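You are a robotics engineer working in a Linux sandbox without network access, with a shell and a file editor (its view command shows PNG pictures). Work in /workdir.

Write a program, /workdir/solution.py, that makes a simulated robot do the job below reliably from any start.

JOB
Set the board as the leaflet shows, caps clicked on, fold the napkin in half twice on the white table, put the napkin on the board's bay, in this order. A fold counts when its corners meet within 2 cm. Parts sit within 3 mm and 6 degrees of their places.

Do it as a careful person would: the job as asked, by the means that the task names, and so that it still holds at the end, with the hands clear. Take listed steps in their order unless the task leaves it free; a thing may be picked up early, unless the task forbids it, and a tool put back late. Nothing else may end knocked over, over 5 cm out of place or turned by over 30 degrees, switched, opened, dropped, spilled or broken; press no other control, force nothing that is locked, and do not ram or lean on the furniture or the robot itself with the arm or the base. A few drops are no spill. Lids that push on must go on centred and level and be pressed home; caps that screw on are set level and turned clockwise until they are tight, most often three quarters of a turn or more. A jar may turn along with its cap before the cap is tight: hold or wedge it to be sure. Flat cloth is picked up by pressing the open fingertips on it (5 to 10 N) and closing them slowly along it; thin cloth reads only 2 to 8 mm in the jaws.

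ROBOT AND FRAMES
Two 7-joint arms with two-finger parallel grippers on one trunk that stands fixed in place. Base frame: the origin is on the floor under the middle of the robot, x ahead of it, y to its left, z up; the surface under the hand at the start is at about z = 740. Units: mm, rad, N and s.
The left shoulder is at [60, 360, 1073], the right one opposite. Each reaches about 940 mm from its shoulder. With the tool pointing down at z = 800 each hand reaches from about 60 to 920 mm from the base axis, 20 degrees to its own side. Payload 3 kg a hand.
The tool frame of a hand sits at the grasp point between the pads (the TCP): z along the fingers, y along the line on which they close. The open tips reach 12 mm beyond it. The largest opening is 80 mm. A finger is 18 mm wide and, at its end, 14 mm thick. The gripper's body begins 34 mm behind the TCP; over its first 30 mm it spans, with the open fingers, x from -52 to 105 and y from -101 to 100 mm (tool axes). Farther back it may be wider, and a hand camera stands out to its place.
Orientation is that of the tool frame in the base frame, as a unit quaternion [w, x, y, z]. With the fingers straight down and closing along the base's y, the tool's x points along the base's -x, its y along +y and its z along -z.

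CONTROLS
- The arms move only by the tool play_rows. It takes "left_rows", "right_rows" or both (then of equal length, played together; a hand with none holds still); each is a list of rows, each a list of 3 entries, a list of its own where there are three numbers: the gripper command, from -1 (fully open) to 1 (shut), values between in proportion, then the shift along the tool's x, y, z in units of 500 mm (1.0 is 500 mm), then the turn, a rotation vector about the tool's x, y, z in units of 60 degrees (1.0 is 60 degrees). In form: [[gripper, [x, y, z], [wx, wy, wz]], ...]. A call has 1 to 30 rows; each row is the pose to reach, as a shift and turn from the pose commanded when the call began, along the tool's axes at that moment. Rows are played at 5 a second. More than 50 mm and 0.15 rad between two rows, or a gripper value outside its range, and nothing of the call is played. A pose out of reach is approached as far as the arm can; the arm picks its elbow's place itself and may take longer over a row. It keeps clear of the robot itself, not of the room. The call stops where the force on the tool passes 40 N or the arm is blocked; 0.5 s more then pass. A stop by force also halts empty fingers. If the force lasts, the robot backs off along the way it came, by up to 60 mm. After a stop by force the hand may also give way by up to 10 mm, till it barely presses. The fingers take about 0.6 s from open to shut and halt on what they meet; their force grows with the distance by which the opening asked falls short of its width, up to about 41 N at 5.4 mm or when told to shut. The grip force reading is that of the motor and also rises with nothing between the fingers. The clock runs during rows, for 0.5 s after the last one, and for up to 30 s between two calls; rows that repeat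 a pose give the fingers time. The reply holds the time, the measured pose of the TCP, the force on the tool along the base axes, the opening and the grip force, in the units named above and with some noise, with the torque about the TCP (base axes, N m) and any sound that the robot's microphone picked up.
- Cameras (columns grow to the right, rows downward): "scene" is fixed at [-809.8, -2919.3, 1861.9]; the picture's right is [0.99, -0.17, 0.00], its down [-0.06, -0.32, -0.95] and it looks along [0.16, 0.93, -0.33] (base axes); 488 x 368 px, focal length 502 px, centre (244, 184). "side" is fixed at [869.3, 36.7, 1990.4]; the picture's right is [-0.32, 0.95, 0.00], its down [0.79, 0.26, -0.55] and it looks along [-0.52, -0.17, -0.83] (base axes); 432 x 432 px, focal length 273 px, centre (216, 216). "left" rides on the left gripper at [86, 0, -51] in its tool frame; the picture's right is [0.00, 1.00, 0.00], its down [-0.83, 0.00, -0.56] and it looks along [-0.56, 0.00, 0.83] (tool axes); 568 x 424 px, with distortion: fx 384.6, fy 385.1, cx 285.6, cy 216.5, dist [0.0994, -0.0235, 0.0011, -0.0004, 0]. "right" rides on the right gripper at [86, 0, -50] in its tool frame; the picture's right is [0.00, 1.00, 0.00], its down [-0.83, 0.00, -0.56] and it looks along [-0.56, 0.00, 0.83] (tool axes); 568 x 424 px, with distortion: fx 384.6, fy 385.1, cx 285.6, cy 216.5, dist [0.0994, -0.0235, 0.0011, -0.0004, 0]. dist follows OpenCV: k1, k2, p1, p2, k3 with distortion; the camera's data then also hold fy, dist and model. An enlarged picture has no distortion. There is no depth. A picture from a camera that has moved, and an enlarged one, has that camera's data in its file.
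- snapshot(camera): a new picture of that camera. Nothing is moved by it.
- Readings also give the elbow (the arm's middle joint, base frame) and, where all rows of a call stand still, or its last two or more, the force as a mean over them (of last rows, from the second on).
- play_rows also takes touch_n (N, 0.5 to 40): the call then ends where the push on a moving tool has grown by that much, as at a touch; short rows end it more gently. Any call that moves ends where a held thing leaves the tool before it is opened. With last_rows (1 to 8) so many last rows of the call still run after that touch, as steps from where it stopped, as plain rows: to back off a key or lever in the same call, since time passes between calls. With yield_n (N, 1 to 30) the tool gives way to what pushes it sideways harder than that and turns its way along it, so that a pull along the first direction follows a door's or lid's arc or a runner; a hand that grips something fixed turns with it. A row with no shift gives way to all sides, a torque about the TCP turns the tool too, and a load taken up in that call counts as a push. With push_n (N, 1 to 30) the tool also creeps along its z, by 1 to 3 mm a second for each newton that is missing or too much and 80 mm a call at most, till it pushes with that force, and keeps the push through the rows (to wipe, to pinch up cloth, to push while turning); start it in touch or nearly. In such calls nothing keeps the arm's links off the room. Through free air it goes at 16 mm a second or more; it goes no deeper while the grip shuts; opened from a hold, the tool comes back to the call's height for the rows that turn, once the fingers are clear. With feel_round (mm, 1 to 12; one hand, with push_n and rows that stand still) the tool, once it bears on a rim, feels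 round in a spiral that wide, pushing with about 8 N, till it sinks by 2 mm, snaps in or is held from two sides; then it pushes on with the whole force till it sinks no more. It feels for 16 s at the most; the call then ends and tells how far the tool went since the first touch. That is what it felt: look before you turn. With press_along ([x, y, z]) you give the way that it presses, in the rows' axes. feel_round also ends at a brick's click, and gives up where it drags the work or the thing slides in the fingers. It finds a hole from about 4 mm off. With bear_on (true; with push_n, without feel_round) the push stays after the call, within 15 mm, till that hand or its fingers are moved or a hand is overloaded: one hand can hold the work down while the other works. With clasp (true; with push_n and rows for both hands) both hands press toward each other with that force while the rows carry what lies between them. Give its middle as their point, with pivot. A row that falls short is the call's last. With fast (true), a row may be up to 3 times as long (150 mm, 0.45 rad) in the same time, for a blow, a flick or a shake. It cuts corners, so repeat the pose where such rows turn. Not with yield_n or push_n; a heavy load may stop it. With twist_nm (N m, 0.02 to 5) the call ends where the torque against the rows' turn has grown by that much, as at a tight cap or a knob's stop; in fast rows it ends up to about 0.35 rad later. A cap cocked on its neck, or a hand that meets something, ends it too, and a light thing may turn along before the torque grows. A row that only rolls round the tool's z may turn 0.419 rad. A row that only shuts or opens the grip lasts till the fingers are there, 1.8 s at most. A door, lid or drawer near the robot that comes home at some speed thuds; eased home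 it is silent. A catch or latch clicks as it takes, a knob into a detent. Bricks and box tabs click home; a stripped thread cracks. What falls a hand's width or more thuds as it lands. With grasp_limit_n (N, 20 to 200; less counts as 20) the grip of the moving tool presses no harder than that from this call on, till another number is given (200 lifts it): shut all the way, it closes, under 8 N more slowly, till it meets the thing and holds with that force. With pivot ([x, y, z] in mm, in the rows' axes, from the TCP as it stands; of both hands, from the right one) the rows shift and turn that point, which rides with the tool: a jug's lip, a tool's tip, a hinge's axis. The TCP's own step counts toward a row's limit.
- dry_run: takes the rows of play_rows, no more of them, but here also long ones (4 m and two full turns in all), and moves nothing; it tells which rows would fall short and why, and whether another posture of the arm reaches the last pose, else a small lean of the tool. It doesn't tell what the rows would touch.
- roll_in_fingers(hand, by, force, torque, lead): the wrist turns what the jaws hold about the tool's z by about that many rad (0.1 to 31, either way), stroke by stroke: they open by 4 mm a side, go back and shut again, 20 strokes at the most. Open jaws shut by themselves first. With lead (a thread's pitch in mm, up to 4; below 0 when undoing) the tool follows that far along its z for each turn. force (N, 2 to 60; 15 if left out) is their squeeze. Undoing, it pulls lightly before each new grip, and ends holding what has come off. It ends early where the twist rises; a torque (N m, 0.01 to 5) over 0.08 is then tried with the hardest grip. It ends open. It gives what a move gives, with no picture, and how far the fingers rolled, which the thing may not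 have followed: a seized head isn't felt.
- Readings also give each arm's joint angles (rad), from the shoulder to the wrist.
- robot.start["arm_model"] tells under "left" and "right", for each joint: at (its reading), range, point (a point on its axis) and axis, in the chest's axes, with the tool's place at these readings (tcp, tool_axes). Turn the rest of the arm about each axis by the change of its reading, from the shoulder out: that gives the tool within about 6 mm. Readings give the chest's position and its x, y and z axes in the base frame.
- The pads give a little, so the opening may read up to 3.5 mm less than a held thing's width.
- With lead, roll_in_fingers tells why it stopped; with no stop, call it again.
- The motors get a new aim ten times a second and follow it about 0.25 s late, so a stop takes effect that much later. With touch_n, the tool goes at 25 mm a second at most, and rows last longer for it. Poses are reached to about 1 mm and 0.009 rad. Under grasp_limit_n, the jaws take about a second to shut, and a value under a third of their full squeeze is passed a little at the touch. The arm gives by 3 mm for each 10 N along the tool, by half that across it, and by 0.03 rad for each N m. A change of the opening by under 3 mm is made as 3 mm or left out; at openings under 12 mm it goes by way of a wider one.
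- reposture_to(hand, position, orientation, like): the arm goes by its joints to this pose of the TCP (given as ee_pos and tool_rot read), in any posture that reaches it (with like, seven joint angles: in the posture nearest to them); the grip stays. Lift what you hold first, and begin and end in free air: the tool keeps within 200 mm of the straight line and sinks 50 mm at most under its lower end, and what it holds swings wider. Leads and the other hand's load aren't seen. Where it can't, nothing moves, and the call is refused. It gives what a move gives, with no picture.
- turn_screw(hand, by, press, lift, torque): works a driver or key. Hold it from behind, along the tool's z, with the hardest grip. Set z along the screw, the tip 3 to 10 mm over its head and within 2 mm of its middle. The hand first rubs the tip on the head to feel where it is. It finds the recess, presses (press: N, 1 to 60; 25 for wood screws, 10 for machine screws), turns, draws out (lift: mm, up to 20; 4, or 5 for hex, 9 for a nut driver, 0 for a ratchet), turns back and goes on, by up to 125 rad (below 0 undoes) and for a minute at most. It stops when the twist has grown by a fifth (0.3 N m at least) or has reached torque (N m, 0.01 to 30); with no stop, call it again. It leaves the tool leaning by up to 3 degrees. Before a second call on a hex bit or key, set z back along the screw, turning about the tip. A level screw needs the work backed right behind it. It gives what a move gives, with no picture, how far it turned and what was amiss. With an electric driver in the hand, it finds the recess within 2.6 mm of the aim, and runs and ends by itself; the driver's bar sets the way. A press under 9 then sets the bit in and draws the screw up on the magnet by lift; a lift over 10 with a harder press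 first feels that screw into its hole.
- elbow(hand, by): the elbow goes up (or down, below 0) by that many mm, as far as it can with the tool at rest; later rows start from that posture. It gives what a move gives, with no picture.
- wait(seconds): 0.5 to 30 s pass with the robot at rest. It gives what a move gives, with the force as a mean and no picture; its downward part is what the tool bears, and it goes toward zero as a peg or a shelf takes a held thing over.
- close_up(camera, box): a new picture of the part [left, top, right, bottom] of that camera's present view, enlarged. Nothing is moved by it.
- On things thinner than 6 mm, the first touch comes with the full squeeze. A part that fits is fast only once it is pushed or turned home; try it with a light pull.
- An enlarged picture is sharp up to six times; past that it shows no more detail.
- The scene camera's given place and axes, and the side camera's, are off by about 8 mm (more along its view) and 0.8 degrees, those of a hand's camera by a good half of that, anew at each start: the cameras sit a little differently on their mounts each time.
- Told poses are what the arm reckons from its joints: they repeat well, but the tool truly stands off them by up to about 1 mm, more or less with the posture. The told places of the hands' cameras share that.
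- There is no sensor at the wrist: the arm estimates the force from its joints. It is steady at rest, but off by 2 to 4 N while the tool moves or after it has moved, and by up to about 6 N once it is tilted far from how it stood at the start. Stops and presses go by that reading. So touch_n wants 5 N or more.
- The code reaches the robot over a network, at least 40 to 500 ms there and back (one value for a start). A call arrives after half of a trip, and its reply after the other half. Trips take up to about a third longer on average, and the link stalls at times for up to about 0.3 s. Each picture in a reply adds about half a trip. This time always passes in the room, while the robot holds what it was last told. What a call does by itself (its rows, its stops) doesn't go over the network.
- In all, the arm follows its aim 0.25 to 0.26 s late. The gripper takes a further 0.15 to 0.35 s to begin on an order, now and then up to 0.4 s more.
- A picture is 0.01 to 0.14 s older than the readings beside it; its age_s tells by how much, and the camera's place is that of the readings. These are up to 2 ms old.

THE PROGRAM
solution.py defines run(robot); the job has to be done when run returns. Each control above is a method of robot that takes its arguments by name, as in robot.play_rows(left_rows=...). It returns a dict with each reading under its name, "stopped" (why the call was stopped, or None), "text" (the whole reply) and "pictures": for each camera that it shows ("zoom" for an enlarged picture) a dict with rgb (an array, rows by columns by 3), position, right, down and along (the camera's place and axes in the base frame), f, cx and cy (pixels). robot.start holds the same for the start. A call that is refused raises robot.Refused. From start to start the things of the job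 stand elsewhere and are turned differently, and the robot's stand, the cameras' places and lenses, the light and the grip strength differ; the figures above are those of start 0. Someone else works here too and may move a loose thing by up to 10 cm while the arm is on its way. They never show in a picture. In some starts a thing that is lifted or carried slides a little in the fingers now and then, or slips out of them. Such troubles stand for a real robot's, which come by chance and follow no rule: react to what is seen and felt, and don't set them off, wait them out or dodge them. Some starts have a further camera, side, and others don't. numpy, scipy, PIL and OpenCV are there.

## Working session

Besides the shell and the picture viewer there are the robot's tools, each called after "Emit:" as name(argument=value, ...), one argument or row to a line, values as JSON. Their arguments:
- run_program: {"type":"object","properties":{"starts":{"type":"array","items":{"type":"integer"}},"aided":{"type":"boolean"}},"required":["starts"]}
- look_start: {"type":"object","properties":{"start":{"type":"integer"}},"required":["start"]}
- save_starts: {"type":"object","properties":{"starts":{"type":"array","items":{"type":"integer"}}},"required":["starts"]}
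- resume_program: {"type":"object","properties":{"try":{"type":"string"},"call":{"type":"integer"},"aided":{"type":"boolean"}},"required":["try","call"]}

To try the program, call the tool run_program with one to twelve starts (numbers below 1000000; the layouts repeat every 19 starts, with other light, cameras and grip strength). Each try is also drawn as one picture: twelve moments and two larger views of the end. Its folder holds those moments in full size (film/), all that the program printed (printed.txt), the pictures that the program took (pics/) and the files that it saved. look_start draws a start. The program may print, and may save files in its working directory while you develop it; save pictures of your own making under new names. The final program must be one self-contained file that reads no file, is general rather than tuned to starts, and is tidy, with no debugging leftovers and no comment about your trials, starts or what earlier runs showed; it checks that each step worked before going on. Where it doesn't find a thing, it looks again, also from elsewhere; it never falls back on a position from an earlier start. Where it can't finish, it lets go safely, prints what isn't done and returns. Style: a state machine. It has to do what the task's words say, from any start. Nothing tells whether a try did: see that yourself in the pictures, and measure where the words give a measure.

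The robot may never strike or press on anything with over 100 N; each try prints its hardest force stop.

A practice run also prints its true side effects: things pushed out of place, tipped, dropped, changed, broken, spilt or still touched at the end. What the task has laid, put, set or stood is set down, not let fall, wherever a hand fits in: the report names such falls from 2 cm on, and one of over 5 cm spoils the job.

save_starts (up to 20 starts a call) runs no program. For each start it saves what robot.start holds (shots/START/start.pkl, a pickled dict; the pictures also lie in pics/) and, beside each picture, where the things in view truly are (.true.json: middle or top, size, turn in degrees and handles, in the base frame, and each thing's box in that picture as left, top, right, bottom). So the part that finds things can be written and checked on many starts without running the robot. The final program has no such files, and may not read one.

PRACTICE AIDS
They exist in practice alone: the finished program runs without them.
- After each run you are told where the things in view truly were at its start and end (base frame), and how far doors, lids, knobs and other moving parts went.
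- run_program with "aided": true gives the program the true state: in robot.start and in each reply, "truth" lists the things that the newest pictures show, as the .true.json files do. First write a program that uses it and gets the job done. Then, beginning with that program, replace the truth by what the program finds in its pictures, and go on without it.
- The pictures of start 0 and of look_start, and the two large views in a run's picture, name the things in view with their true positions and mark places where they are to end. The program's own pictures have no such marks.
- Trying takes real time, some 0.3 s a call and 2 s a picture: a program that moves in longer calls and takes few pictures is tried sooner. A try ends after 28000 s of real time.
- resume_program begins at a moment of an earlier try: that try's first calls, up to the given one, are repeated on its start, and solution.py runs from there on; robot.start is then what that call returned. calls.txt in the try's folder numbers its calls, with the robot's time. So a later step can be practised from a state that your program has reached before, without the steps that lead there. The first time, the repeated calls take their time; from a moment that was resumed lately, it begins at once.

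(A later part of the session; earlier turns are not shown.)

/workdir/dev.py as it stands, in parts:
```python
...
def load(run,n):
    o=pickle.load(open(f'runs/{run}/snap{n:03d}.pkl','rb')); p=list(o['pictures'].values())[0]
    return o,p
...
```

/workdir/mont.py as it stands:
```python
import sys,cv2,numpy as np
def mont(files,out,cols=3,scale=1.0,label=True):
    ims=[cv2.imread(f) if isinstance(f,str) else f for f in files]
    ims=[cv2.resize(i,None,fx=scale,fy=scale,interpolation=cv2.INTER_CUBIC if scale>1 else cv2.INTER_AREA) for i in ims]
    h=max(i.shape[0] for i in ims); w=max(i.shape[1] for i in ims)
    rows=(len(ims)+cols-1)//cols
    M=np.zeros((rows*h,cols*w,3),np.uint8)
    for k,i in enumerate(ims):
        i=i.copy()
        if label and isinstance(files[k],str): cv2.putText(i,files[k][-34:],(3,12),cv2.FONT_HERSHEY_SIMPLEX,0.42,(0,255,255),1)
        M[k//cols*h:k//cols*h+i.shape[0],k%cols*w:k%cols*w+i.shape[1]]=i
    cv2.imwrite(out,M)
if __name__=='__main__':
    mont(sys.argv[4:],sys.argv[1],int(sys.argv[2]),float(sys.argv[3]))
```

```bash
cd /workdir; python3 cl.py 016 0.6
```

```text
== runs/016_start100
{'w': 48, 'out': -8, 'f': 22}
  fold1       [[562,261,741],[562,0,741],[565,1,742],[560,260,742]] 757.0 0.53 spread 261 | 80.0/0.1 80.0/0.1
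  !! sweep t=36.7 r=105 stopped in row 16 (left hand): the held thing left the tool; the commanded pose is now the measured one l [501.8, 210.4, 754.0] F=[-0.9, -0.9, 2.2] w=11.6 gf=0.1
  pinch       [[558,243,749],[562,3,741],[566,5,742],[554,245,750]] 768.0 0.48 spread 242 | 2.8/7.0
  hang        [[480,300,833],[489,167,741],[550,239,762],[555,251,951]] 986.0 0.16 spread 236 | 2.2/4.8
  half        [[487,175,753],[484,175,741],[540,201,741],[544,84,808]] 845.0 0.31 spread 135 | 2.2/5.4
  laid        [[479,177,758],[481,179,741],[540,202,741],[539,165,743]] 786.0 0.27 spread 68 | 2.2/5.4
  fold2       [[481,175,756],[481,179,741],[544,195,741],[547,151,742]] 786.0 0.3 spread 72 | 80.0/0.1 80.0/0.1
== runs/016_start74
{'over': 28, 'fs': 14, 'r0': -45, 'r1': 20, 'back': 20, 'ze': 10, 'arc': 70}
  fold1       [[325,76,741],[585,74,741],[582,82,742],[322,74,742]] 756.0 0.53 spread 263 | 79.9/0.0 79.9/0.1
  slid        [[285,77,733],[544,74,741],[540,80,742],[280,73,739]] 756.0 0.54 spread 264 | 69.9/0.1
        > left hand out of reach, approached as far as the arm can: row 3 (row 3: the arm would meet the robot's body; short by 4.0 mm and 0.0 rad)
        > left hand out of reach, approached as far as the arm can: row 1 (row 1: the arm would meet the robot's body; short by 24.0 mm and 0.0 rad)
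  held        [[285,77,733],[544,74,741],[540,80,742],[280,73,739]] 756.0 0.54 spread 264 | 0.0/33.7
  mid         [[285,77,733],[544,74,741],[540,80,742],[280,73,739]] 756.0 0.54 spread 264 | 0.0/33.1
  laid        [[285,77,733],[544,74,741],[540,80,742],[280,73,739]] 756.0 0.54 spread 264 | 0.0/33.4
  fold2       [[285,77,733],[544,74,741],[540,80,742],[280,73,739]] 756.0 0.54 spread 264 | 79.9/0.0 79.9/0.1
  !! sweep t=77.3 r=178 stopped in row 16 (left hand): the held thing left the tool; the commanded pose is now the measured one l [317.0, 13.0, 754.4] F=[-1.3, 0.8, 2.3] w=10.5 gf=0.1
  regrasp     [[292,74,741],[547,74,741],[544,80,742],[290,67,743]] 756.0 0.52 spread 257 | 1.6/1.4
  hang        [[289,75,740],[547,74,741],[544,80,742],[286,69,741]] 756.0 0.52 spread 261 | 0.0/33.0
  bay         [[289,75,740],[547,74,741],[544,80,742],[286,69,741]] 756.0 0.52 spread 261 | 79.9/0.0 79.9/0.0
== runs/016_start76
{'over': 24, 'fs': 14, 'r0': -55, 'r1': 20, 'back': 20, 'ze': 10, 'arc': 95}
  fold1       [[323,127,741],[584,126,741],[581,131,742],[321,125,742]] 756.0 0.52 spread 263 | 80.0/0.1 79.5/0.1
  slid        [[287,127,737],[548,125,741],[544,129,742],[285,122,741]] 756.0 0.53 spread 263 | 70.0/0.1
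        > left hand out of reach, approached as far as the arm can: row 2 (row 2: the arm would meet the robot's body; short by 22.0 mm and 0.0 rad)
        > left hand out of reach, approached as far as the arm can: row 1 (row 1: the arm would meet the robot's body; short by 10.0 mm and 0.0 rad)
        > left hand out of reach, approached as far as the arm can: row 1 (row 1: the arm would meet the robot's body; short by 32.0 mm and 0.0 rad)
  held        [[287,127,737],[548,125,741],[544,129,742],[285,122,741]] 756.0 0.53 spread 263 | 0.0/27.6
  mid         [[287,127,737],[548,125,741],[544,129,742],[285,122,741]] 756.0 0.53 spread 263 | 0.0/27.6
  laid        [[287,127,737],[548,125,741],[544,129,742],[285,122,741]] 756.0 0.53 spread 263 | 0.0/26.7
  fold2       [[287,127,737],[548,125,741],[544,129,742],[285,122,741]] 756.0 0.53 spread 263 | 80.0/0.0 79.5/0.1
  regrasp     [[285,122,737],[543,125,741],[540,129,742],[292,89,767]] 770.0 0.49 spread 258 | 2.0/35.0
  hang        [[492,-243,754],[482,7,741],[463,-42,759],[569,-116,903]] 904.0 0.4 spread 251 | 2.0/35.2
  bay         [[499,-235,762],[484,5,741],[461,-41,759],[377,-127,754]] 796.0 0.35 spread 241 | 79.5/0.1 80.0/0.1
== runs/016_start81
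{'ins': 65, 'w': 54, 'f': 26}
  fold1       [[562,261,741],[557,0,741],[565,1,741],[559,261,742]] 757.0 0.53 spread 261 | 79.8/0.1 80.0/0.0
  pinch       [[564,239,741],[559,18,741],[567,19,741],[562,238,742]] 771.0 0.44 spread 221 | 10.5/37.0
  hang        [[584,187,741],[556,102,741],[632,33,761],[634,78,751]] 888.0 0.2 spread 163 | 9.5/32.4
  fold2       [[623,173,741],[569,118,740],[602,54,741],[609,101,751]] 772.0 0.3 spread 121 | 80.0/0.1 80.0/0.0
== runs/016_start82
{'ins': 43, 'w': 54, 'f': 26}
  fold1       [[561,212,741],[562,-48,741],[566,-47,742],[558,212,742]] 757.0 0.53 spread 260 | 79.9/0.1 79.9/0.1
  pinch       [[566,187,741],[570,-27,741],[573,-25,742],[564,187,742]] 782.0 0.42 spread 214 | 11.0/38.7
  hang        [[568,180,741],[574,-13,741],[620,6,758],[631,6,764]] 885.0 0.21 spread 193 | 10.4/37.8
  fold2       [[573,194,741],[580,-17,741],[588,37,746],[594,39,752]] 775.0 0.29 spread 211 | 79.9/0.0 79.9/0.1
== runs/016_start95
{'w': 54, 'out': 5, 'f': 8}
  fold1       [[511,259,741],[506,-1,741],[513,0,741],[508,260,742]] 757.0 0.53 spread 261 | 79.6/0.0 80.0/0.0
  pinch       [[504,239,745],[507,1,741],[513,2,741],[498,241,762]] 762.0 0.47 spread 241 | 3.6/39.8
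  hang        [[507,246,961],[510,205,741],[517,205,742],[504,250,977]] 981.0 0.1 spread 240 | 3.6/39.7
  half        [[507,70,825],[509,214,741],[514,211,741],[504,75,840]] 843.0 0.35 spread 171 | 3.6/40.3
  laid        [[508,187,745],[508,223,741],[513,219,741],[505,192,758]] 779.0 0.27 spread 36 | 3.6/40.0
  fold2       [[511,202,744],[504,241,741],[510,236,741],[513,200,751]] 776.0 0.28 spread 43 | 79.6/0.1 80.0/0.1
```

View /workdir/v/a.png

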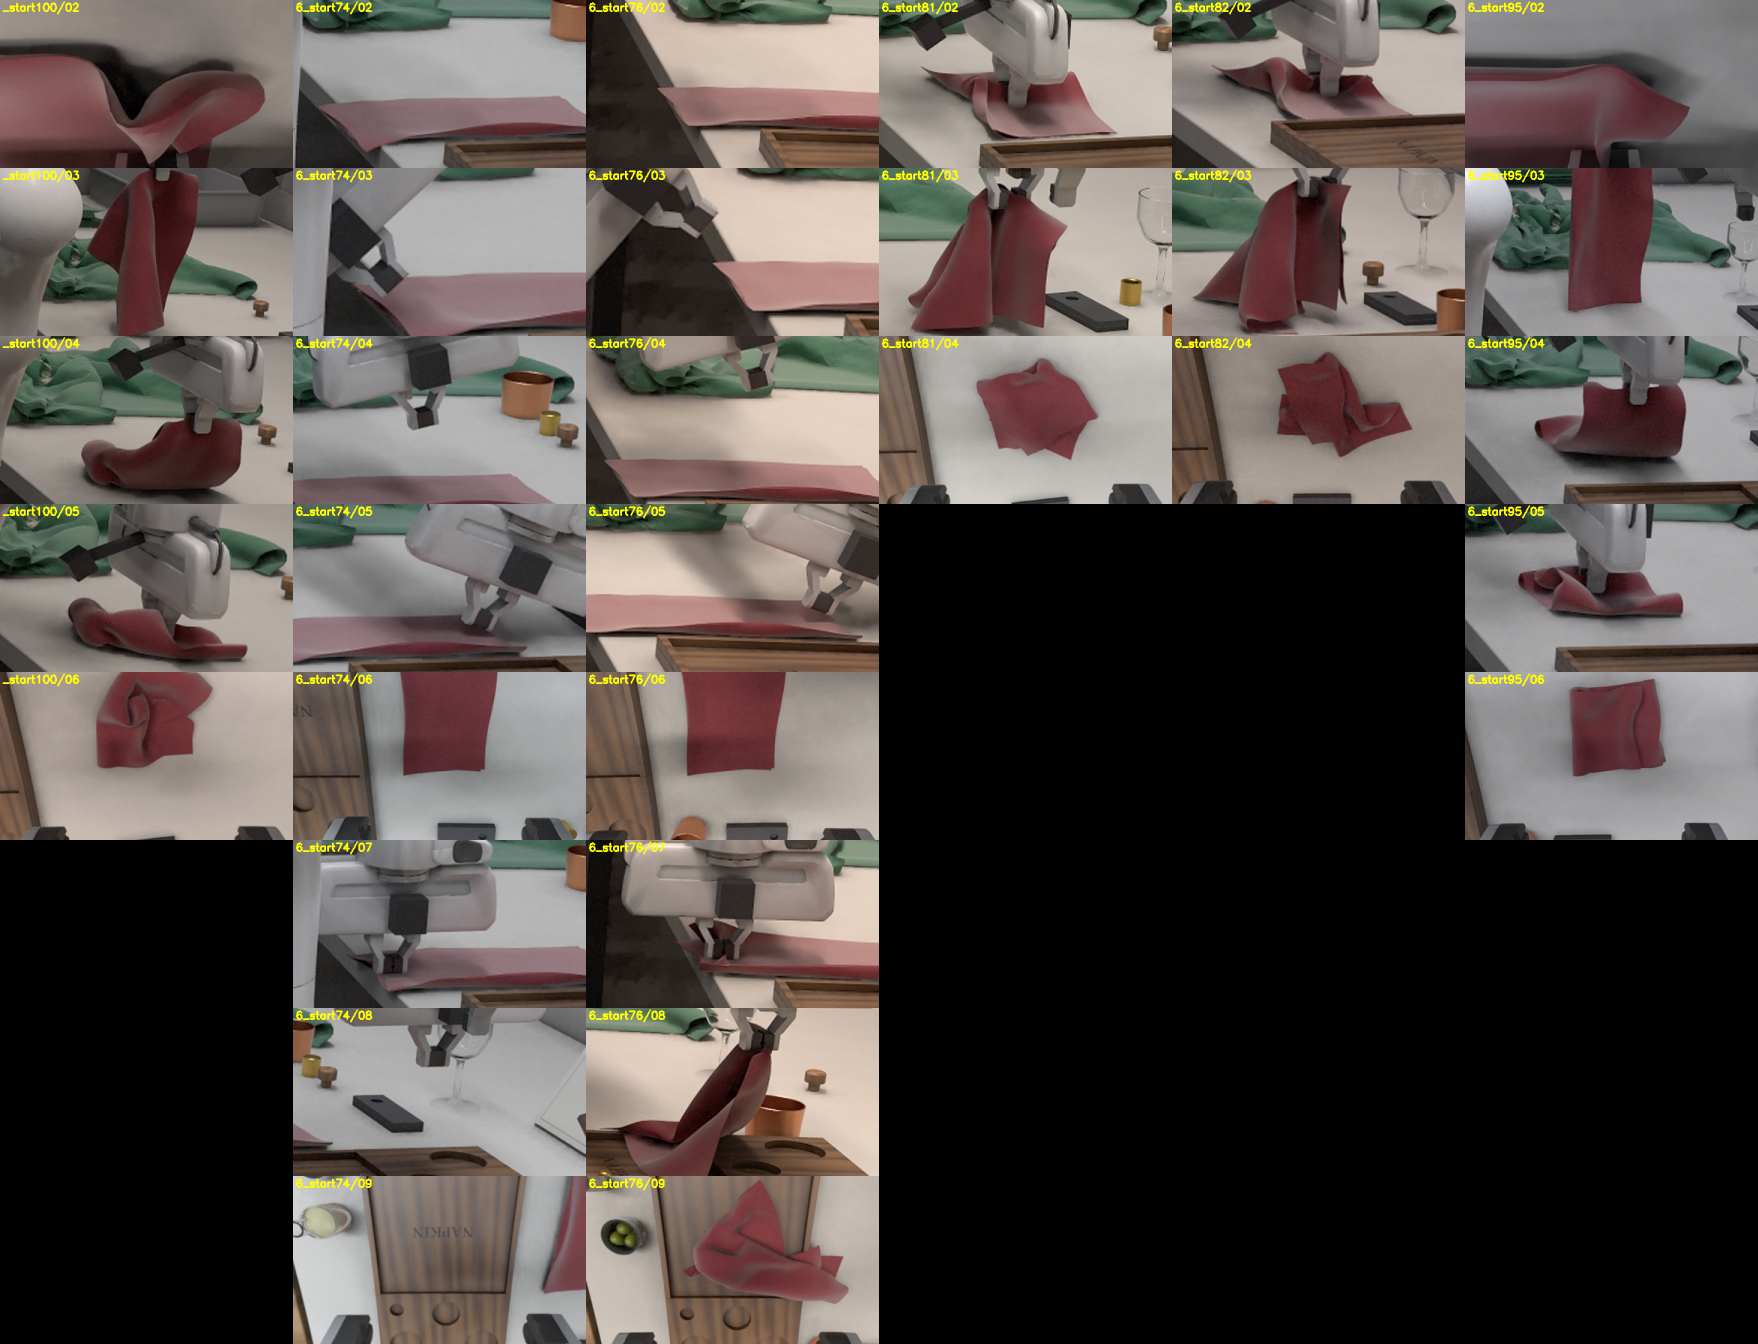

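```bash
cd /workdir; ls; cat base1.py
```

```text
all_truth.txt
base0.py
base1.py
cl.py
dev.py
exp.py
exp_cloth.py
lay.py
lg.sh
mont.py
par.py
pics
runs
shots
solution.py
start0
v
import numpy as np, cv2, pickle, time, os, builtins, traceback
def print(*a):
    with open('log.txt','a') as f: builtins.print(*a,file=f)
from scipy.spatial.transform import Rotation as Rot
np.set_printoptions(suppress=True,precision=1,linewidth=200)
DOWN=np.diag([-1.,1,-1])
def q2R(q): return Rot.from_quat([q[1],q[2],q[3],q[0]]).as_matrix()
def Rz(a): return Rot.from_euler('z',a,degrees=True).as_matrix()
def Ry(a): return Rot.from_euler('y',a,degrees=True).as_matrix()
def Rx(a): return Rot.from_euler('x',a,degrees=True).as_matrix()
def ori(yaw=0,tilt=0,roll=0): return Rz(yaw)@Ry(-tilt)@Rx(roll)@DOWN
def A(*a): return np.array(a,float)
def rv(R0,R1): return Rot.from_matrix(R0.T@R1).as_rotvec()
H=['right','left']
class Bot:
    def __init__(s,robot):
        s.r=robot; s.last=robot.start; s.n=0; s.t0=time.time(); s.truth={t['name']:t for t in robot.start.get('truth',[])}
        if 'left_ee_pos' not in s.last: s.last=robot.wait(seconds=0.5)
        s.g={h:(0 if s.last[h+'_grip_width']<10 else s.last[h+'_grip_width']) for h in H}
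    def pose(s,h): return np.array(s.last[h+'_ee_pos']),q2R(s.last[h+'_tool_rot'])
    def w(s,h): return s.last[h+'_grip_width']
    def gf(s,h): return s.last[h+'_gripper_force']
    def show(s,tag,hs):
        o=s.last
        print(tag,'t=%.1f r=%.0f'%(o['time'],time.time()-s.t0),o['stopped'] or '',*[f"{h[0]} {o[h+'_ee_pos']} F={o[h+'_contact_force']} w={o[h+'_grip_width']} gf={o[h+'_gripper_force']}" for h in hs])
        std=('time','left_','right_','chest','right joints','left joints')
        for l in o['text'].split('\n'):
            if not l.startswith(std+('stopped','stops so')): print('     >',l)
    def rows(s,h,poses):
        p0,R0=s.pose(h)
        return [[float(np.clip(1-s.g[h]/40,-1,1)),list(R0.T@(np.array(p)-p0)/500),list(rv(R0,R)/np.radians(60))] for p,R in poses]
    def follow(s,ways,w=None,step=45,tag='move',**kw):
        """ways: hand -> list of (p,R), equal length"""
        ways={h:[(np.array(p,float),s.pose(h)[1] if R is None else R) for p,R in l] for h,l in ways.items()}
        if w is not None:
            for h in ways: s.g[h]=w
        for _ in range(8):
            fine={h:[] for h in ways}; at={h:s.pose(h) for h in ways}; owner=[]
            for k in range(len(next(iter(ways.values())))):
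                n=int(max(max(1,np.ceil(np.linalg.norm(l[k][0]-at[h][0])/step),np.ceil(np.linalg.norm(rv(at[h][1],l[k][1]))/0.14)) for h,l in ways.items()))
                for h,l in ways.items():
                    p0,R0=at[h]; d=l[k][0]-p0; r=rv(R0,l[k][1])
                    fine[h]+=[(p0+d*i/n,R0@Rot.from_rotvec(r*i/n).as_matrix()) for i in range(1,n+1)]; at[h]=l[k]
                owner+=[k]*n
            s.last=s.r.play_rows(**{h+'_rows':s.rows(h,f[:30]) for h,f in fine.items()},**kw)
            s.show(tag,ways)
            if s.last['stopped'] or len(owner)<=30: break
            ways={h:l[owner[30]:] for h,l in ways.items()}
        return s.last
    def moves(s,goals,w=None,**kw): return s.follow({h:[g] for h,g in goals.items()},w,**kw)
    def move(s,h,p,R=None,w=None,**kw): return s.follow({h:[(p,R)]},w,**kw)
    def grip(s,hs,widths,**kw):
        if isinstance(hs,str): hs=[hs]
        s.last=s.r.play_rows(**{h+'_rows':[[1-w/40,[0,0,0],[0,0,0]] for w in widths] for h in hs},**kw)
        for h in hs: s.g[h]=widths[-1]
        s.show('grip%s'%[round(w) for w in widths],hs)
    def dry(s,ways): return s.r.dry_run(**{h+'_rows':s.rows(h,l) for h,l in ways.items()})
    def snap(s,c,box=None):
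        o=s.r.snapshot(camera=c) if box is None else s.r.close_up(camera=c,box=[int(v) for v in box])
        s.n+=1
        o['state']={k:v for k,v in s.last.items() if k not in('pictures','truth','text')}
        o['cam']=c
        pickle.dump(o,open('snap%03d.pkl'%s.n,'wb'))
        T={t['name']:t for t in o.get('truth',[])}; s.truth.update(T)
        if 'napkin' in T: print('   snap',s.n,c,np.array(T['napkin']['own_corners']).astype(int).tolist(),T['napkin']['top_z'],T['napkin']['lies_open'])
        return o
    def C(s): return np.array(s.truth['napkin']['own_corners'])[:,:2]
def variant():
    import re
    m=re.search(r'start(\d+)',os.getcwd())
    return int(m.group(1)) if m else -1
def proj(p,X):
    d=np.array(X,float)-p['position']; z=d@p['along']
    return np.array([p['cx']+p['f']*(d@p['right'])/z,p['cy']+p['f']*(d@p['down'])/z]),p['f']/z
def zoom_at(b,cam,X,half,p=None):
    p=p or b.snap(cam)['pictures'][cam]
    (u,v),k=proj(p,X); Hh,W=p['rgb'].shape[:2]; r=half*k
    return b.snap(cam,[max(0,u-r*W/Hh),max(0,v-r),min(W,u+r*W/Hh),min(Hh,v+r)])
def run(robot):
    try: main(Bot(robot))
    except Exception: print(traceback.format_exc()[-900:])
```

```bash
cd /workdir; cat exp_cloth.py; cat par.py; cat cl.py; cat lg.sh; cat dev.py
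```

```text
def pair(c,yaw,half,z,tilts=(0,0),lyaw=-90,roll=0):
    u=Rz(yaw)[:2,1]; L=Rz(yaw)@Ry(roll)@Rz(-yaw)
    return {'right':([*(c-u*half),z],L@ori(yaw+90,tilts[0])),'left':([*(c+u*half),z],L@ori(yaw+lyaw,tilts[1]))}
def swing(b,a,e,n,w=None,rolls=(0,0),**k):
    a=[np.array(v,float) for v in a]; e=[np.array(v,float) for v in e]
    P=[pair(*[x+(y-x)*t for x,y in zip(a,e)],roll=rolls[0]+t*(rolls[1]-rolls[0]),**k) for t in np.linspace(0,1,n+1)[1:]]
    b.follow({h:[p[h] for p in P] for h in H},w)
def pinch(b,c,yaw,half,z,w,f,**k):
    b.moves(pair(c,yaw,half,800,**k),w)
    b.moves(pair(c,yaw,half,z+7,**k),step=20)
    b.moves(pair(c,yaw,half,z,**k),step=3)
    b.grip(H,[w]*4,push_n=f)
    b.grip(H,[0,0],push_n=f)
def look(b,c,tag,h='left'):
    o='right' if h=='left' else 'left'; print('STAGE',tag)
    b.moves({h:([c[0]+10,c[1],960],ori(0,-15)),o:([480,c[1]+(400 if o=='left' else -400),1000],ori(0))},80)
    b.snap(h); return b.C()
def side(b,tag,X,half=110):
    print('STAGE',tag); zoom_at(b,'scene',X,half,b.r.start['pictures']['scene'])
def fold1(b,Y,end,d):
    B=np.array(b.truth['martini board']['centre'][:2]); C=b.C(); c=C.mean(0)
    nr,nl,fr,fl=[C[np.argmax((C-c)@d_)] for d_ in([-1,-1],[-1,1],[1,-1],[1,1])]
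    yaw=np.degrees(np.arctan2(*(fr+fl-nr-nl)[::-1]))
    c=c-d*2.5*Rz(yaw)[:2,0]
    half=116; w=54
    b.moves(pair(c,yaw,half+10,900))
    pinch(b,c,yaw,half,753,w,10)
    hang=131-w/2; top=752+hang+22
    swing(b,(c,yaw,half,753),(c,yaw,half,top),11)
    ex=Rz(Y)[:2,0]*d; end=B+end; st=end-1.35*hang*ex
    swing(b,(c,yaw,half,top),(st,Y,half,top),14)
    swing(b,(st,Y,half,top),(end,Y,half,758),18)
    b.grip(H,[30,80,80])
    swing(b,(end,Y,half,758),(end,Y,half,900),4)
    if Y: swing(b,(end,Y,half,900),(end,0,half+60,940),8)
    return B,look(b,end-45*ex,'fold1')
def press(b,h,g,R,w,f,z=754):
    b.move(h,[*g,790],R,w); b.move(h,[*g,z+7],R,step=15); b.move(h,[*g,z],R,step=3); b.grip(h,[w]*4,push_n=f)
def sweep(b,h,d,w,f):
    R=b.pose(h)[1]
    b.last=b.r.play_rows(**{h+'_rows':[[1-x/40,list(R.T@A(*d,0)*(w-x)/2/500),[0,0,0]] for x in np.repeat(np.linspace(w,12,9)[1:],2)]},push_n=f); b.show('sweep',[h])
    b.grip(h,[0,0],push_n=f)
def release(b,h,R):
    p=b.pose(h)[0]; b.grip(h,[30,70,70]); b.move(h,p+A(0,0,110),R)
def faces(b,P):
    B,C=fold1(b,90,A(-62,175),-1); h='left'; edge=B[0]-205
    o=np.argsort(C[:,0]); near=C[o[:2]].mean(0); far=C[o[2:]].mean(0)
    E=near-A(0,63); s=E[0]-(edge-P['over'])
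    press(b,h,E+A(50,0),ori(0),70,P['fs'])
    p,R=b.pose(h); b.follow({h:[(p-A(s,0,0),R)]},step=5,push_n=P['fs'])
    b.move(h,p+A(-s,0,60),R,step=20)
    b.move(h,[edge+20,E[1],900],ori(-90))
    side(b,'slid',[edge+60,E[1],750]); C=b.C(); near=C[o[:2]].mean(0); far=C[o[2:]].mean(0); E=near-A(0,63); F=far-A(0,63)
    def tip(x,y,z,roll): R=Ry(roll)@ori(-90); return A(x,y,z)-12*R[:,2],R
    r0=P['r0']; p,R=tip(edge-3,E[1],743,r0)
    b.move(h,p-50*R[:,2]+A(0,0,60),R,50); b.move(h,p-50*R[:,2],R); b.move(h,p,R,step=12); b.move(h,p,R)
    b.grip(h,[30,14,0,0]); side(b,'held',[edge,E[1],750],50)
    r1=P['r1']; xe=F[0]-P['back']; xm=(edge-3+xe)/2
    way=[tip(edge-3+(xe-edge+3)*t,E[1]+(F[1]-E[1])*t,743+t*P['ze']+P['arc']*np.sin(np.pi*t),r0+(r1-r0)*t) for t in np.linspace(0,1,25)[1:]]
    b.follow({h:way[:12]}); side(b,'mid',[xm,E[1],790]); b.follow({h:way[12:]}); side(b,'laid',[xm+50,E[1],760])
    release(b,h,ori(-90))
    C=look(b,A(xm+60,E[1]),'fold2')
    transfer(b,B,C.mean(0)-A(0,63),A(1,0))
def transfer(b,B,F,d):
    h='left'; yaw=np.degrees(np.arctan2(d[1],d[0])); R=ori(yaw-90); w=50
    b.move(h,[*(F-d*120),900],R)
    press(b,h,F-d*(88+w/2),R,w,8,756); sweep(b,h,d,w,8); side(b,'regrasp',[*(F-d*60),760])
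    p=b.pose(h)[0]; b.move(h,[*p[:2],910],R,step=14)
    end=B+A(-100,0); st=end+A(150,0); b.move(h,[*st,900],ori(-90),step=20); side(b,'hang',[*st,830])
    b.move(h,[*end,777],ori(-90),step=10); release(b,h,ori(-90))
    look(b,B+A(-65,0),'bay','right')
def ridge1(b,P):
    B,C=fold1(b,0,A(-115,290),-1); h='left'
    o=np.argsort(C[:,1]); u=C[o[2:]].mean(0)-C[o[:2]].mean(0); u/=np.linalg.norm(u); ex=A(u[1],-u[0]); yaw=np.degrees(np.arctan2(ex[1],ex[0]))
    g=C.mean(0)-ex*P['ins']+u*3; R=ori(yaw); w=P['w']
    press(b,h,g,R,w,P['f']); b.grip(h,[0,0],push_n=P['f']); side(b,'pinch',[*g,760])
    b.move(h,[*g,885],R,step=12); end=B+A(-100,260); st=end+A(150,0); b.move(h,[*st,880],ori(-90),step=20); side(b,'hang',[*st,820])
    b.move(h,[*end,763],ori(-90),step=10); release(b,h,ori(-90)); look(b,end+A(45,0),'fold2')
def zlay(b,P):
    B,C=fold1(b,0,A(-115,290),-1); h='left'
    o=np.argsort(C[:,1]); u=C[o[2:]].mean(0)-C[o[:2]].mean(0); u/=np.linalg.norm(u); ex=A(u[1],-u[0]); yaw=np.degrees(np.arctan2(ex[1],ex[0]))
    E=C[o[2:]].mean(0)-ex*63; R=ori(yaw); w=P['w']; g=E+u*(P['out']-w/2)
    press(b,h,g,R,w,P['f'],753); sweep(b,h,-u,w,P['f']); print('STAGE pinch'); b.snap(h)
    p=b.pose(h)[0]; top=752+260-w+20
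    b.move(h,[*(p[:2]-u*110),top],R,step=14); x=B[0]-60; y0=B[1]+330; R=ori(0)
    b.move(h,[x,y0+50,top],R,step=14); side(b,'hang',[x,y0,850],160)
    b.move(h,[x,y0-125,top-140],R,step=10); side(b,'half',[x,y0-60,800],130); y1=b.C()[o[:2],1].mean()
    b.move(h,[x,y1-w+P['out'],760],R,step=10); side(b,'laid',[x,y0-60,780])
    b.grip(h,[20,40,70,70]); b.move(h,[x,y1-w,860],R); look(b,A(x,y1-60),'fold2')
def main(b):
    P=PARAMS[variant()]; print({k:v for k,v in P.items() if k!='fn'}); P['fn'](b,P)
FD=dict(fn=faces,over=24,fs=14,r0=-55,r1=20,back=20,ze=10,arc=95)
PARAMS={76:FD,74:{**FD,'r0':-45,'arc':70,'over':28},81:dict(fn=ridge1,ins=65,w=54,f=26),82:dict(fn=ridge1,ins=43,w=54,f=26),
95:dict(fn=zlay,w=54,out=5,f=8),100:dict(fn=zlay,w=48,out=-8,f=22)}
import sys,re,glob,pickle,numpy as np,cv2
from mont import mont
def summary(d):
    print('==',d); stage=''; last=''
    for l in open(d+'/log.txt'):
        if l.startswith('{'): print(l.strip())
        elif l.startswith('STAGE'): stage=l[6:].strip()
        elif 'snap' in l[:9]:
            C=np.array(eval(l[l.index('[['):l.index(']]')+2])); sp=max(np.linalg.norm(a-b) for a in C for b in C)
            print('  %-11s'%stage,str(C.tolist()).replace(' ',''),l[l.index(']]')+2:].strip(),'spread %.0f'%sp,'|',last); stage=''
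        elif ' t=' in l:
            last=' '.join('%s/%s'%m for m in re.findall(r'w=([\d.]+) gf=([\d.]+)',l))
            if 'stopped' in l or 'short' in l: print('  !!',l[:200].strip())
        elif not l.startswith('half'): print('  ',l[:200].rstrip())
def pics(ds,out,scale=0.62):
    cols=[]
    for d in ds:
        ims=[]
        for f in sorted(glob.glob(d+'/snap*.pkl')):
            p=list(pickle.load(open(f,'rb'))['pictures'].values())[0]
            im=cv2.resize((255*(p['rgb'][...,::-1]/255.)**0.7).astype(np.uint8),(488,368))[50:330].copy()
            cv2.putText(im,d[-9:]+'/'+f[-6:-4],(4,18),0,0.6,(0,255,255),2); ims.append(im)
        cols.append(ims)
    n=max(map(len,cols)); z=np.zeros_like(cols[0][0])
    mont([c[i] if i<len(c) else z for i in range(1,n) for c in cols],out,len(cols),scale)
if __name__=='__main__':
    ds=sorted(glob.glob('runs/'+sys.argv[1]+'_*'))
    for d in ds: summary(d)
    pics(ds,'v/a.png',float(sys.argv[2]) if len(sys.argv)>2 else 0.62)
#!/bin/bash
cat runs/$1/log.txt | grep -E "${2:-.}" | sed -E 's/ \[[0-9.-]+, [0-9.-]+, ([0-9.]+)\] F=\[[0-9.-]+, [0-9.-]+, / z=\1 F=/g; s/ r=[0-9]+//' | cut -c1-${3:-170}
import numpy as np, cv2, pickle, glob, json
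from scipy.spatial.transform import Rotation as Rot
np.set_printoptions(suppress=True,precision=2,linewidth=200)
def q2R(q): return Rot.from_quat([q[1],q[2],q[3],q[0]]).as_matrix()
def load(run,n):
    o=pickle.load(open(f'runs/{run}/snap{n:03d}.pkl','rb')); p=list(o['pictures'].values())[0]
    return o,p
def project(p,X):
    d=np.asarray(X,float)-p['position']; z=d@p['along']; x=d@p['right']/z; y=d@p['down']/z
    if 'dist' in p:
        k1,k2,p1,p2,k3=p['dist']; r2=x*x+y*y; k=1+k1*r2+k2*r2**2+k3*r2**3
        x,y=x*k+2*p1*x*y+p2*(r2+2*x*x),y*k+p1*(r2+2*y*y)+2*p2*x*y
    return np.stack([p['cx']+p['f']*x,p['cy']+p.get('fy',p['f'])*y],-1)
def plane(p,o,a,b,ra,rb,res,grid=10,gain=1.0):
    """picture rectified onto the plane o+s*a+t*b; s to the right, t up"""
    s=np.arange(ra[0],ra[1],res); t=np.arange(rb[1],rb[0],-res)
    X=np.array(o,float)+s[None,:,None]*np.array(a,float)+t[:,None,None]*np.array(b,float)
    uv=project(p,X).astype(np.float32)
    im=cv2.remap(p['rgb'][...,::-1].copy(),uv[...,0],uv[...,1],cv2.INTER_CUBIC)
    im=np.clip(im*gain,0,255).astype(np.uint8)
    if grid:
        for g in range(int(np.ceil(ra[0]/grid))*grid,int(ra[1]),grid):
            c=int(round((g-ra[0])/res)); im[::4,c]=(0,255,255); cv2.putText(im,str(g),(c+1,10),0,0.33,(0,255,0),1)
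        for g in range(int(np.ceil(rb[0]/grid))*grid+grid,int(rb[1]),grid):
            r=int(round((rb[1]-g)/res)); im[r,::4]=(0,255,255); cv2.putText(im,str(g),(0,r-1),0,0.33,(0,255,0),1)
    return im
```

```bash
cd /workdir; cat runs/016_start95/log.txt | cut -c1-220 | tail -42; cat runs/016_start95/calls.txt | tail -32; ls runs/016_start95 runs/016_start95/pics
```

```text
{'w': 54, 'out': 5, 'f': 8}
move t=3.1 r=3  r [473.5, -18.5, 899.8] F=[0.3, -0.6, 1.8] w=80.0 gf=0.0 l [480.4, 233.3, 899.4] F=[-0.1, 0.6, -1.7] w=80.0 gf=0.1
move t=4.7 r=5  r [474.2, -8.8, 800.1] F=[0.1, -1.1, 0.4] w=54.0 gf=0.0 l [481.1, 223.7, 800.8] F=[0.2, 1.3, -0.8] w=54.0 gf=0.1
move t=6.2 r=7  r [473.8, -8.5, 760.5] F=[-0.2, 1.9, -0.1] w=54.0 gf=0.0 l [479.2, 223.3, 760.2] F=[0.1, -0.3, -0.4] w=54.0 gf=0.2
move t=7.7 r=11  r [474.2, -8.4, 753.7] F=[-0.1, -0.8, 4.3] w=54.0 gf=0.4 l [480.4, 223.3, 753.8] F=[-1.1, 1.0, 1.6] w=54.0 gf=0.0
grip[54, 54, 54, 54] t=9.3 r=17  r [474.5, -8.0, 753.6] F=[-0.9, -2.2, 10.1] w=54.0 gf=0.1 l [480.8, 223.1, 753.7] F=[-0.8, 2.6, 5.0] w=54.0 gf=0.4
grip[0, 0] t=15.4 r=41  r [474.7, -7.3, 753.7] F=[0.5, -0.4, 9.6] w=2.0 gf=39.9 l [480.9, 222.8, 753.7] F=[1.6, 2.0, 9.3] w=2.4 gf=7.5
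move t=18.5 r=53  r [473.5, -9.9, 872.2] F=[2.0, 0.9, -2.6] w=2.0 gf=39.9 l [480.5, 222.9, 873.5] F=[2.0, -1.6, -0.7] w=2.4 gf=6.8
move t=22.3 r=67  r [540.1, 14.3, 878.0] F=[-0.6, -0.8, -0.8] w=2.0 gf=40.0 l [540.1, 246.8, 877.9] F=[1.1, 1.1, -1.1] w=2.4 gf=6.4
move t=26.8 r=87  r [399.8, 13.2, 758.7] F=[1.0, 0.2, 2.1] w=2.0 gf=40.2 l [399.3, 244.9, 758.8] F=[1.2, 0.7, 0.4] w=2.4 gf=7.5
grip[30, 80, 80] t=29.2 r=94  r [399.8, 13.4, 758.9] F=[-2.1, 0.1, 0.1] w=80.0 gf=0.1 l [399.4, 245.2, 758.9] F=[1.5, 1.5, -0.7] w=79.6 gf=0.1
move t=31.0 r=97  r [400.4, 14.6, 899.3] F=[0.7, -1.0, -0.6] w=80.0 gf=0.1 l [399.8, 245.4, 899.4] F=[0.3, 0.4, -1.2] w=79.6 gf=0.0
STAGE fold1
move t=34.5 r=101  l [455.7, 129.7, 959.9] F=[2.6, -0.1, 0.5] w=79.6 gf=0.0 r [479.9, -269.5, 1001.8] F=[0.6, -0.4, -1.0] w=80.0 gf=0.0
   snap 1 left [[511, 259, 741], [506, -1, 741], [513, 0, 741], [508, 260, 742]] 757.0 0.53
move t=36.9 r=105  l [447.0, 236.8, 790.6] F=[-0.3, 0.3, -1.3] w=53.6 gf=0.1
move t=38.4 r=107  l [445.2, 238.4, 759.2] F=[1.6, 0.7, -2.7] w=53.6 gf=0.0
move t=39.9 r=110  l [447.6, 237.7, 754.3] F=[0.8, -0.3, -0.8] w=53.6 gf=0.2
grip[54, 54, 54, 54] t=41.6 r=116  l [447.8, 237.4, 754.0] F=[0.5, 2.3, 5.8] w=53.6 gf=0.0
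sweep t=45.6 r=130  l [448.4, 217.0, 754.1] F=[1.2, 4.2, 11.3] w=12.0 gf=0.8
grip[0, 0] t=48.3 r=140  l [448.2, 217.1, 754.2] F=[1.2, 1.2, 5.3] w=3.6 gf=39.8
STAGE pinch
   snap 2 left [[504, 239, 745], [507, 1, 741], [513, 2, 741], [498, 241, 762]] 762.0 0.47
move t=53.3 r=161  l [448.5, 106.3, 974.9] F=[-0.1, 1.6, -1.2] w=3.6 gf=40.5
move t=56.0 r=174  l [455.2, 220.1, 976.6] F=[-0.1, 0.0, -0.8] w=3.6 gf=39.7
STAGE hang
   snap 3 scene [[507, 246, 961], [510, 205, 741], [517, 205, 742], [504, 250, 977]] 981.0 0.1
move t=62.0 r=199  l [455.0, 44.8, 839.4] F=[0.3, 1.3, -2.0] w=3.6 gf=40.3
STAGE half
   snap 4 scene [[507, 70, 825], [509, 214, 741], [514, 211, 741], [504, 75, 840]] 843.0 0.35
move t=66.3 r=219  l [454.1, 163.2, 759.7] F=[0.8, 1.6, -1.6] w=3.6 gf=40.0
STAGE laid
   snap 5 scene [[508, 187, 745], [508, 223, 741], [513, 219, 741], [505, 192, 758]] 779.0 0.27
grip[20, 40, 70, 70] t=69.2 r=229  l [454.2, 163.2, 760.0] F=[1.0, 1.6, -1.6] w=69.6 gf=0.2
move t=70.7 r=233  l [455.5, 159.4, 859.3] F=[0.2, 1.2, -0.8] w=69.6 gf=0.1
STAGE fold2
move t=72.1 r=235  l [465.4, 152.0, 960.8] F=[0.4, 1.9, -0.3] w=79.6 gf=0.1 r [479.6, -247.1, 999.8] F=[0.3, -3.4, -0.8] w=80.0 gf=0.1
   snap 6 left [[511, 202, 744], [504, 241, 741], [510, 236, 741], [513, 200, 751]] 776.0 0.28
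1 3.1 s play_rows
2 4.7 s play_rows
3 6.2 s play_rows
4 7.7 s play_rows
5 9.3 s play_rows
6 15.4 s play_rows
7 18.5 s play_rows
8 22.3 s play_rows
9 26.8 s play_rows
10 29.2 s play_rows
11 31.0 s play_rows
12 34.5 s play_rows
13 34.8 s snapshot
14 36.9 s play_rows
15 38.4 s play_rows
16 39.9 s play_rows
17 41.6 s play_rows
18 45.6 s play_rows
19 48.3 s play_rows
20 48.7 s snapshot
21 53.3 s play_rows
22 56.0 s play_rows
23 56.3 s close_up
24 62.0 s play_rows
25 62.3 s close_up
26 66.3 s play_rows
27 66.8 s close_up
28 69.2 s play_rows
29 70.7 s play_rows
30 72.1 s play_rows
31 72.6 s snapshot
runs/016_start95:
calls.txt
film
film.png
log.txt
pics
printed.txt
snap001.pkl
snap002.pkl
snap003.pkl
snap004.pkl
snap005.pkl
snap006.pkl
solution.py

runs/016_start95/pics:
000_left.json
000_left.png
000_right.json
000_right.png
000_scene.json
000_scene.png
000_side.json
000_side.png
018_left.json
018_left.png
027_left.json
027_left.png
031_zoom.json
031_zoom.png
034_zoom.json
034_zoom.png
036_zoom.json
036_zoom.png
041_left.json
041_left.png
```

```bash
cd /workdir; python3 - <<'E'
from dev import *
from mont import mont
import glob
ims=[]
for f in sorted(glob.glob('runs/016_start95/snap*.pkl')):
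    p=list(pickle.load(open(f,'rb'))['pictures'].values())[0]
    im=cv2.resize((255*(p['rgb'][...,::-1]/255.)**0.7).astype(np.uint8),(568,424)); ims.append(im)
mont(ims,'v/a.png',3,0.9)
E
```

```text
(no output)
```

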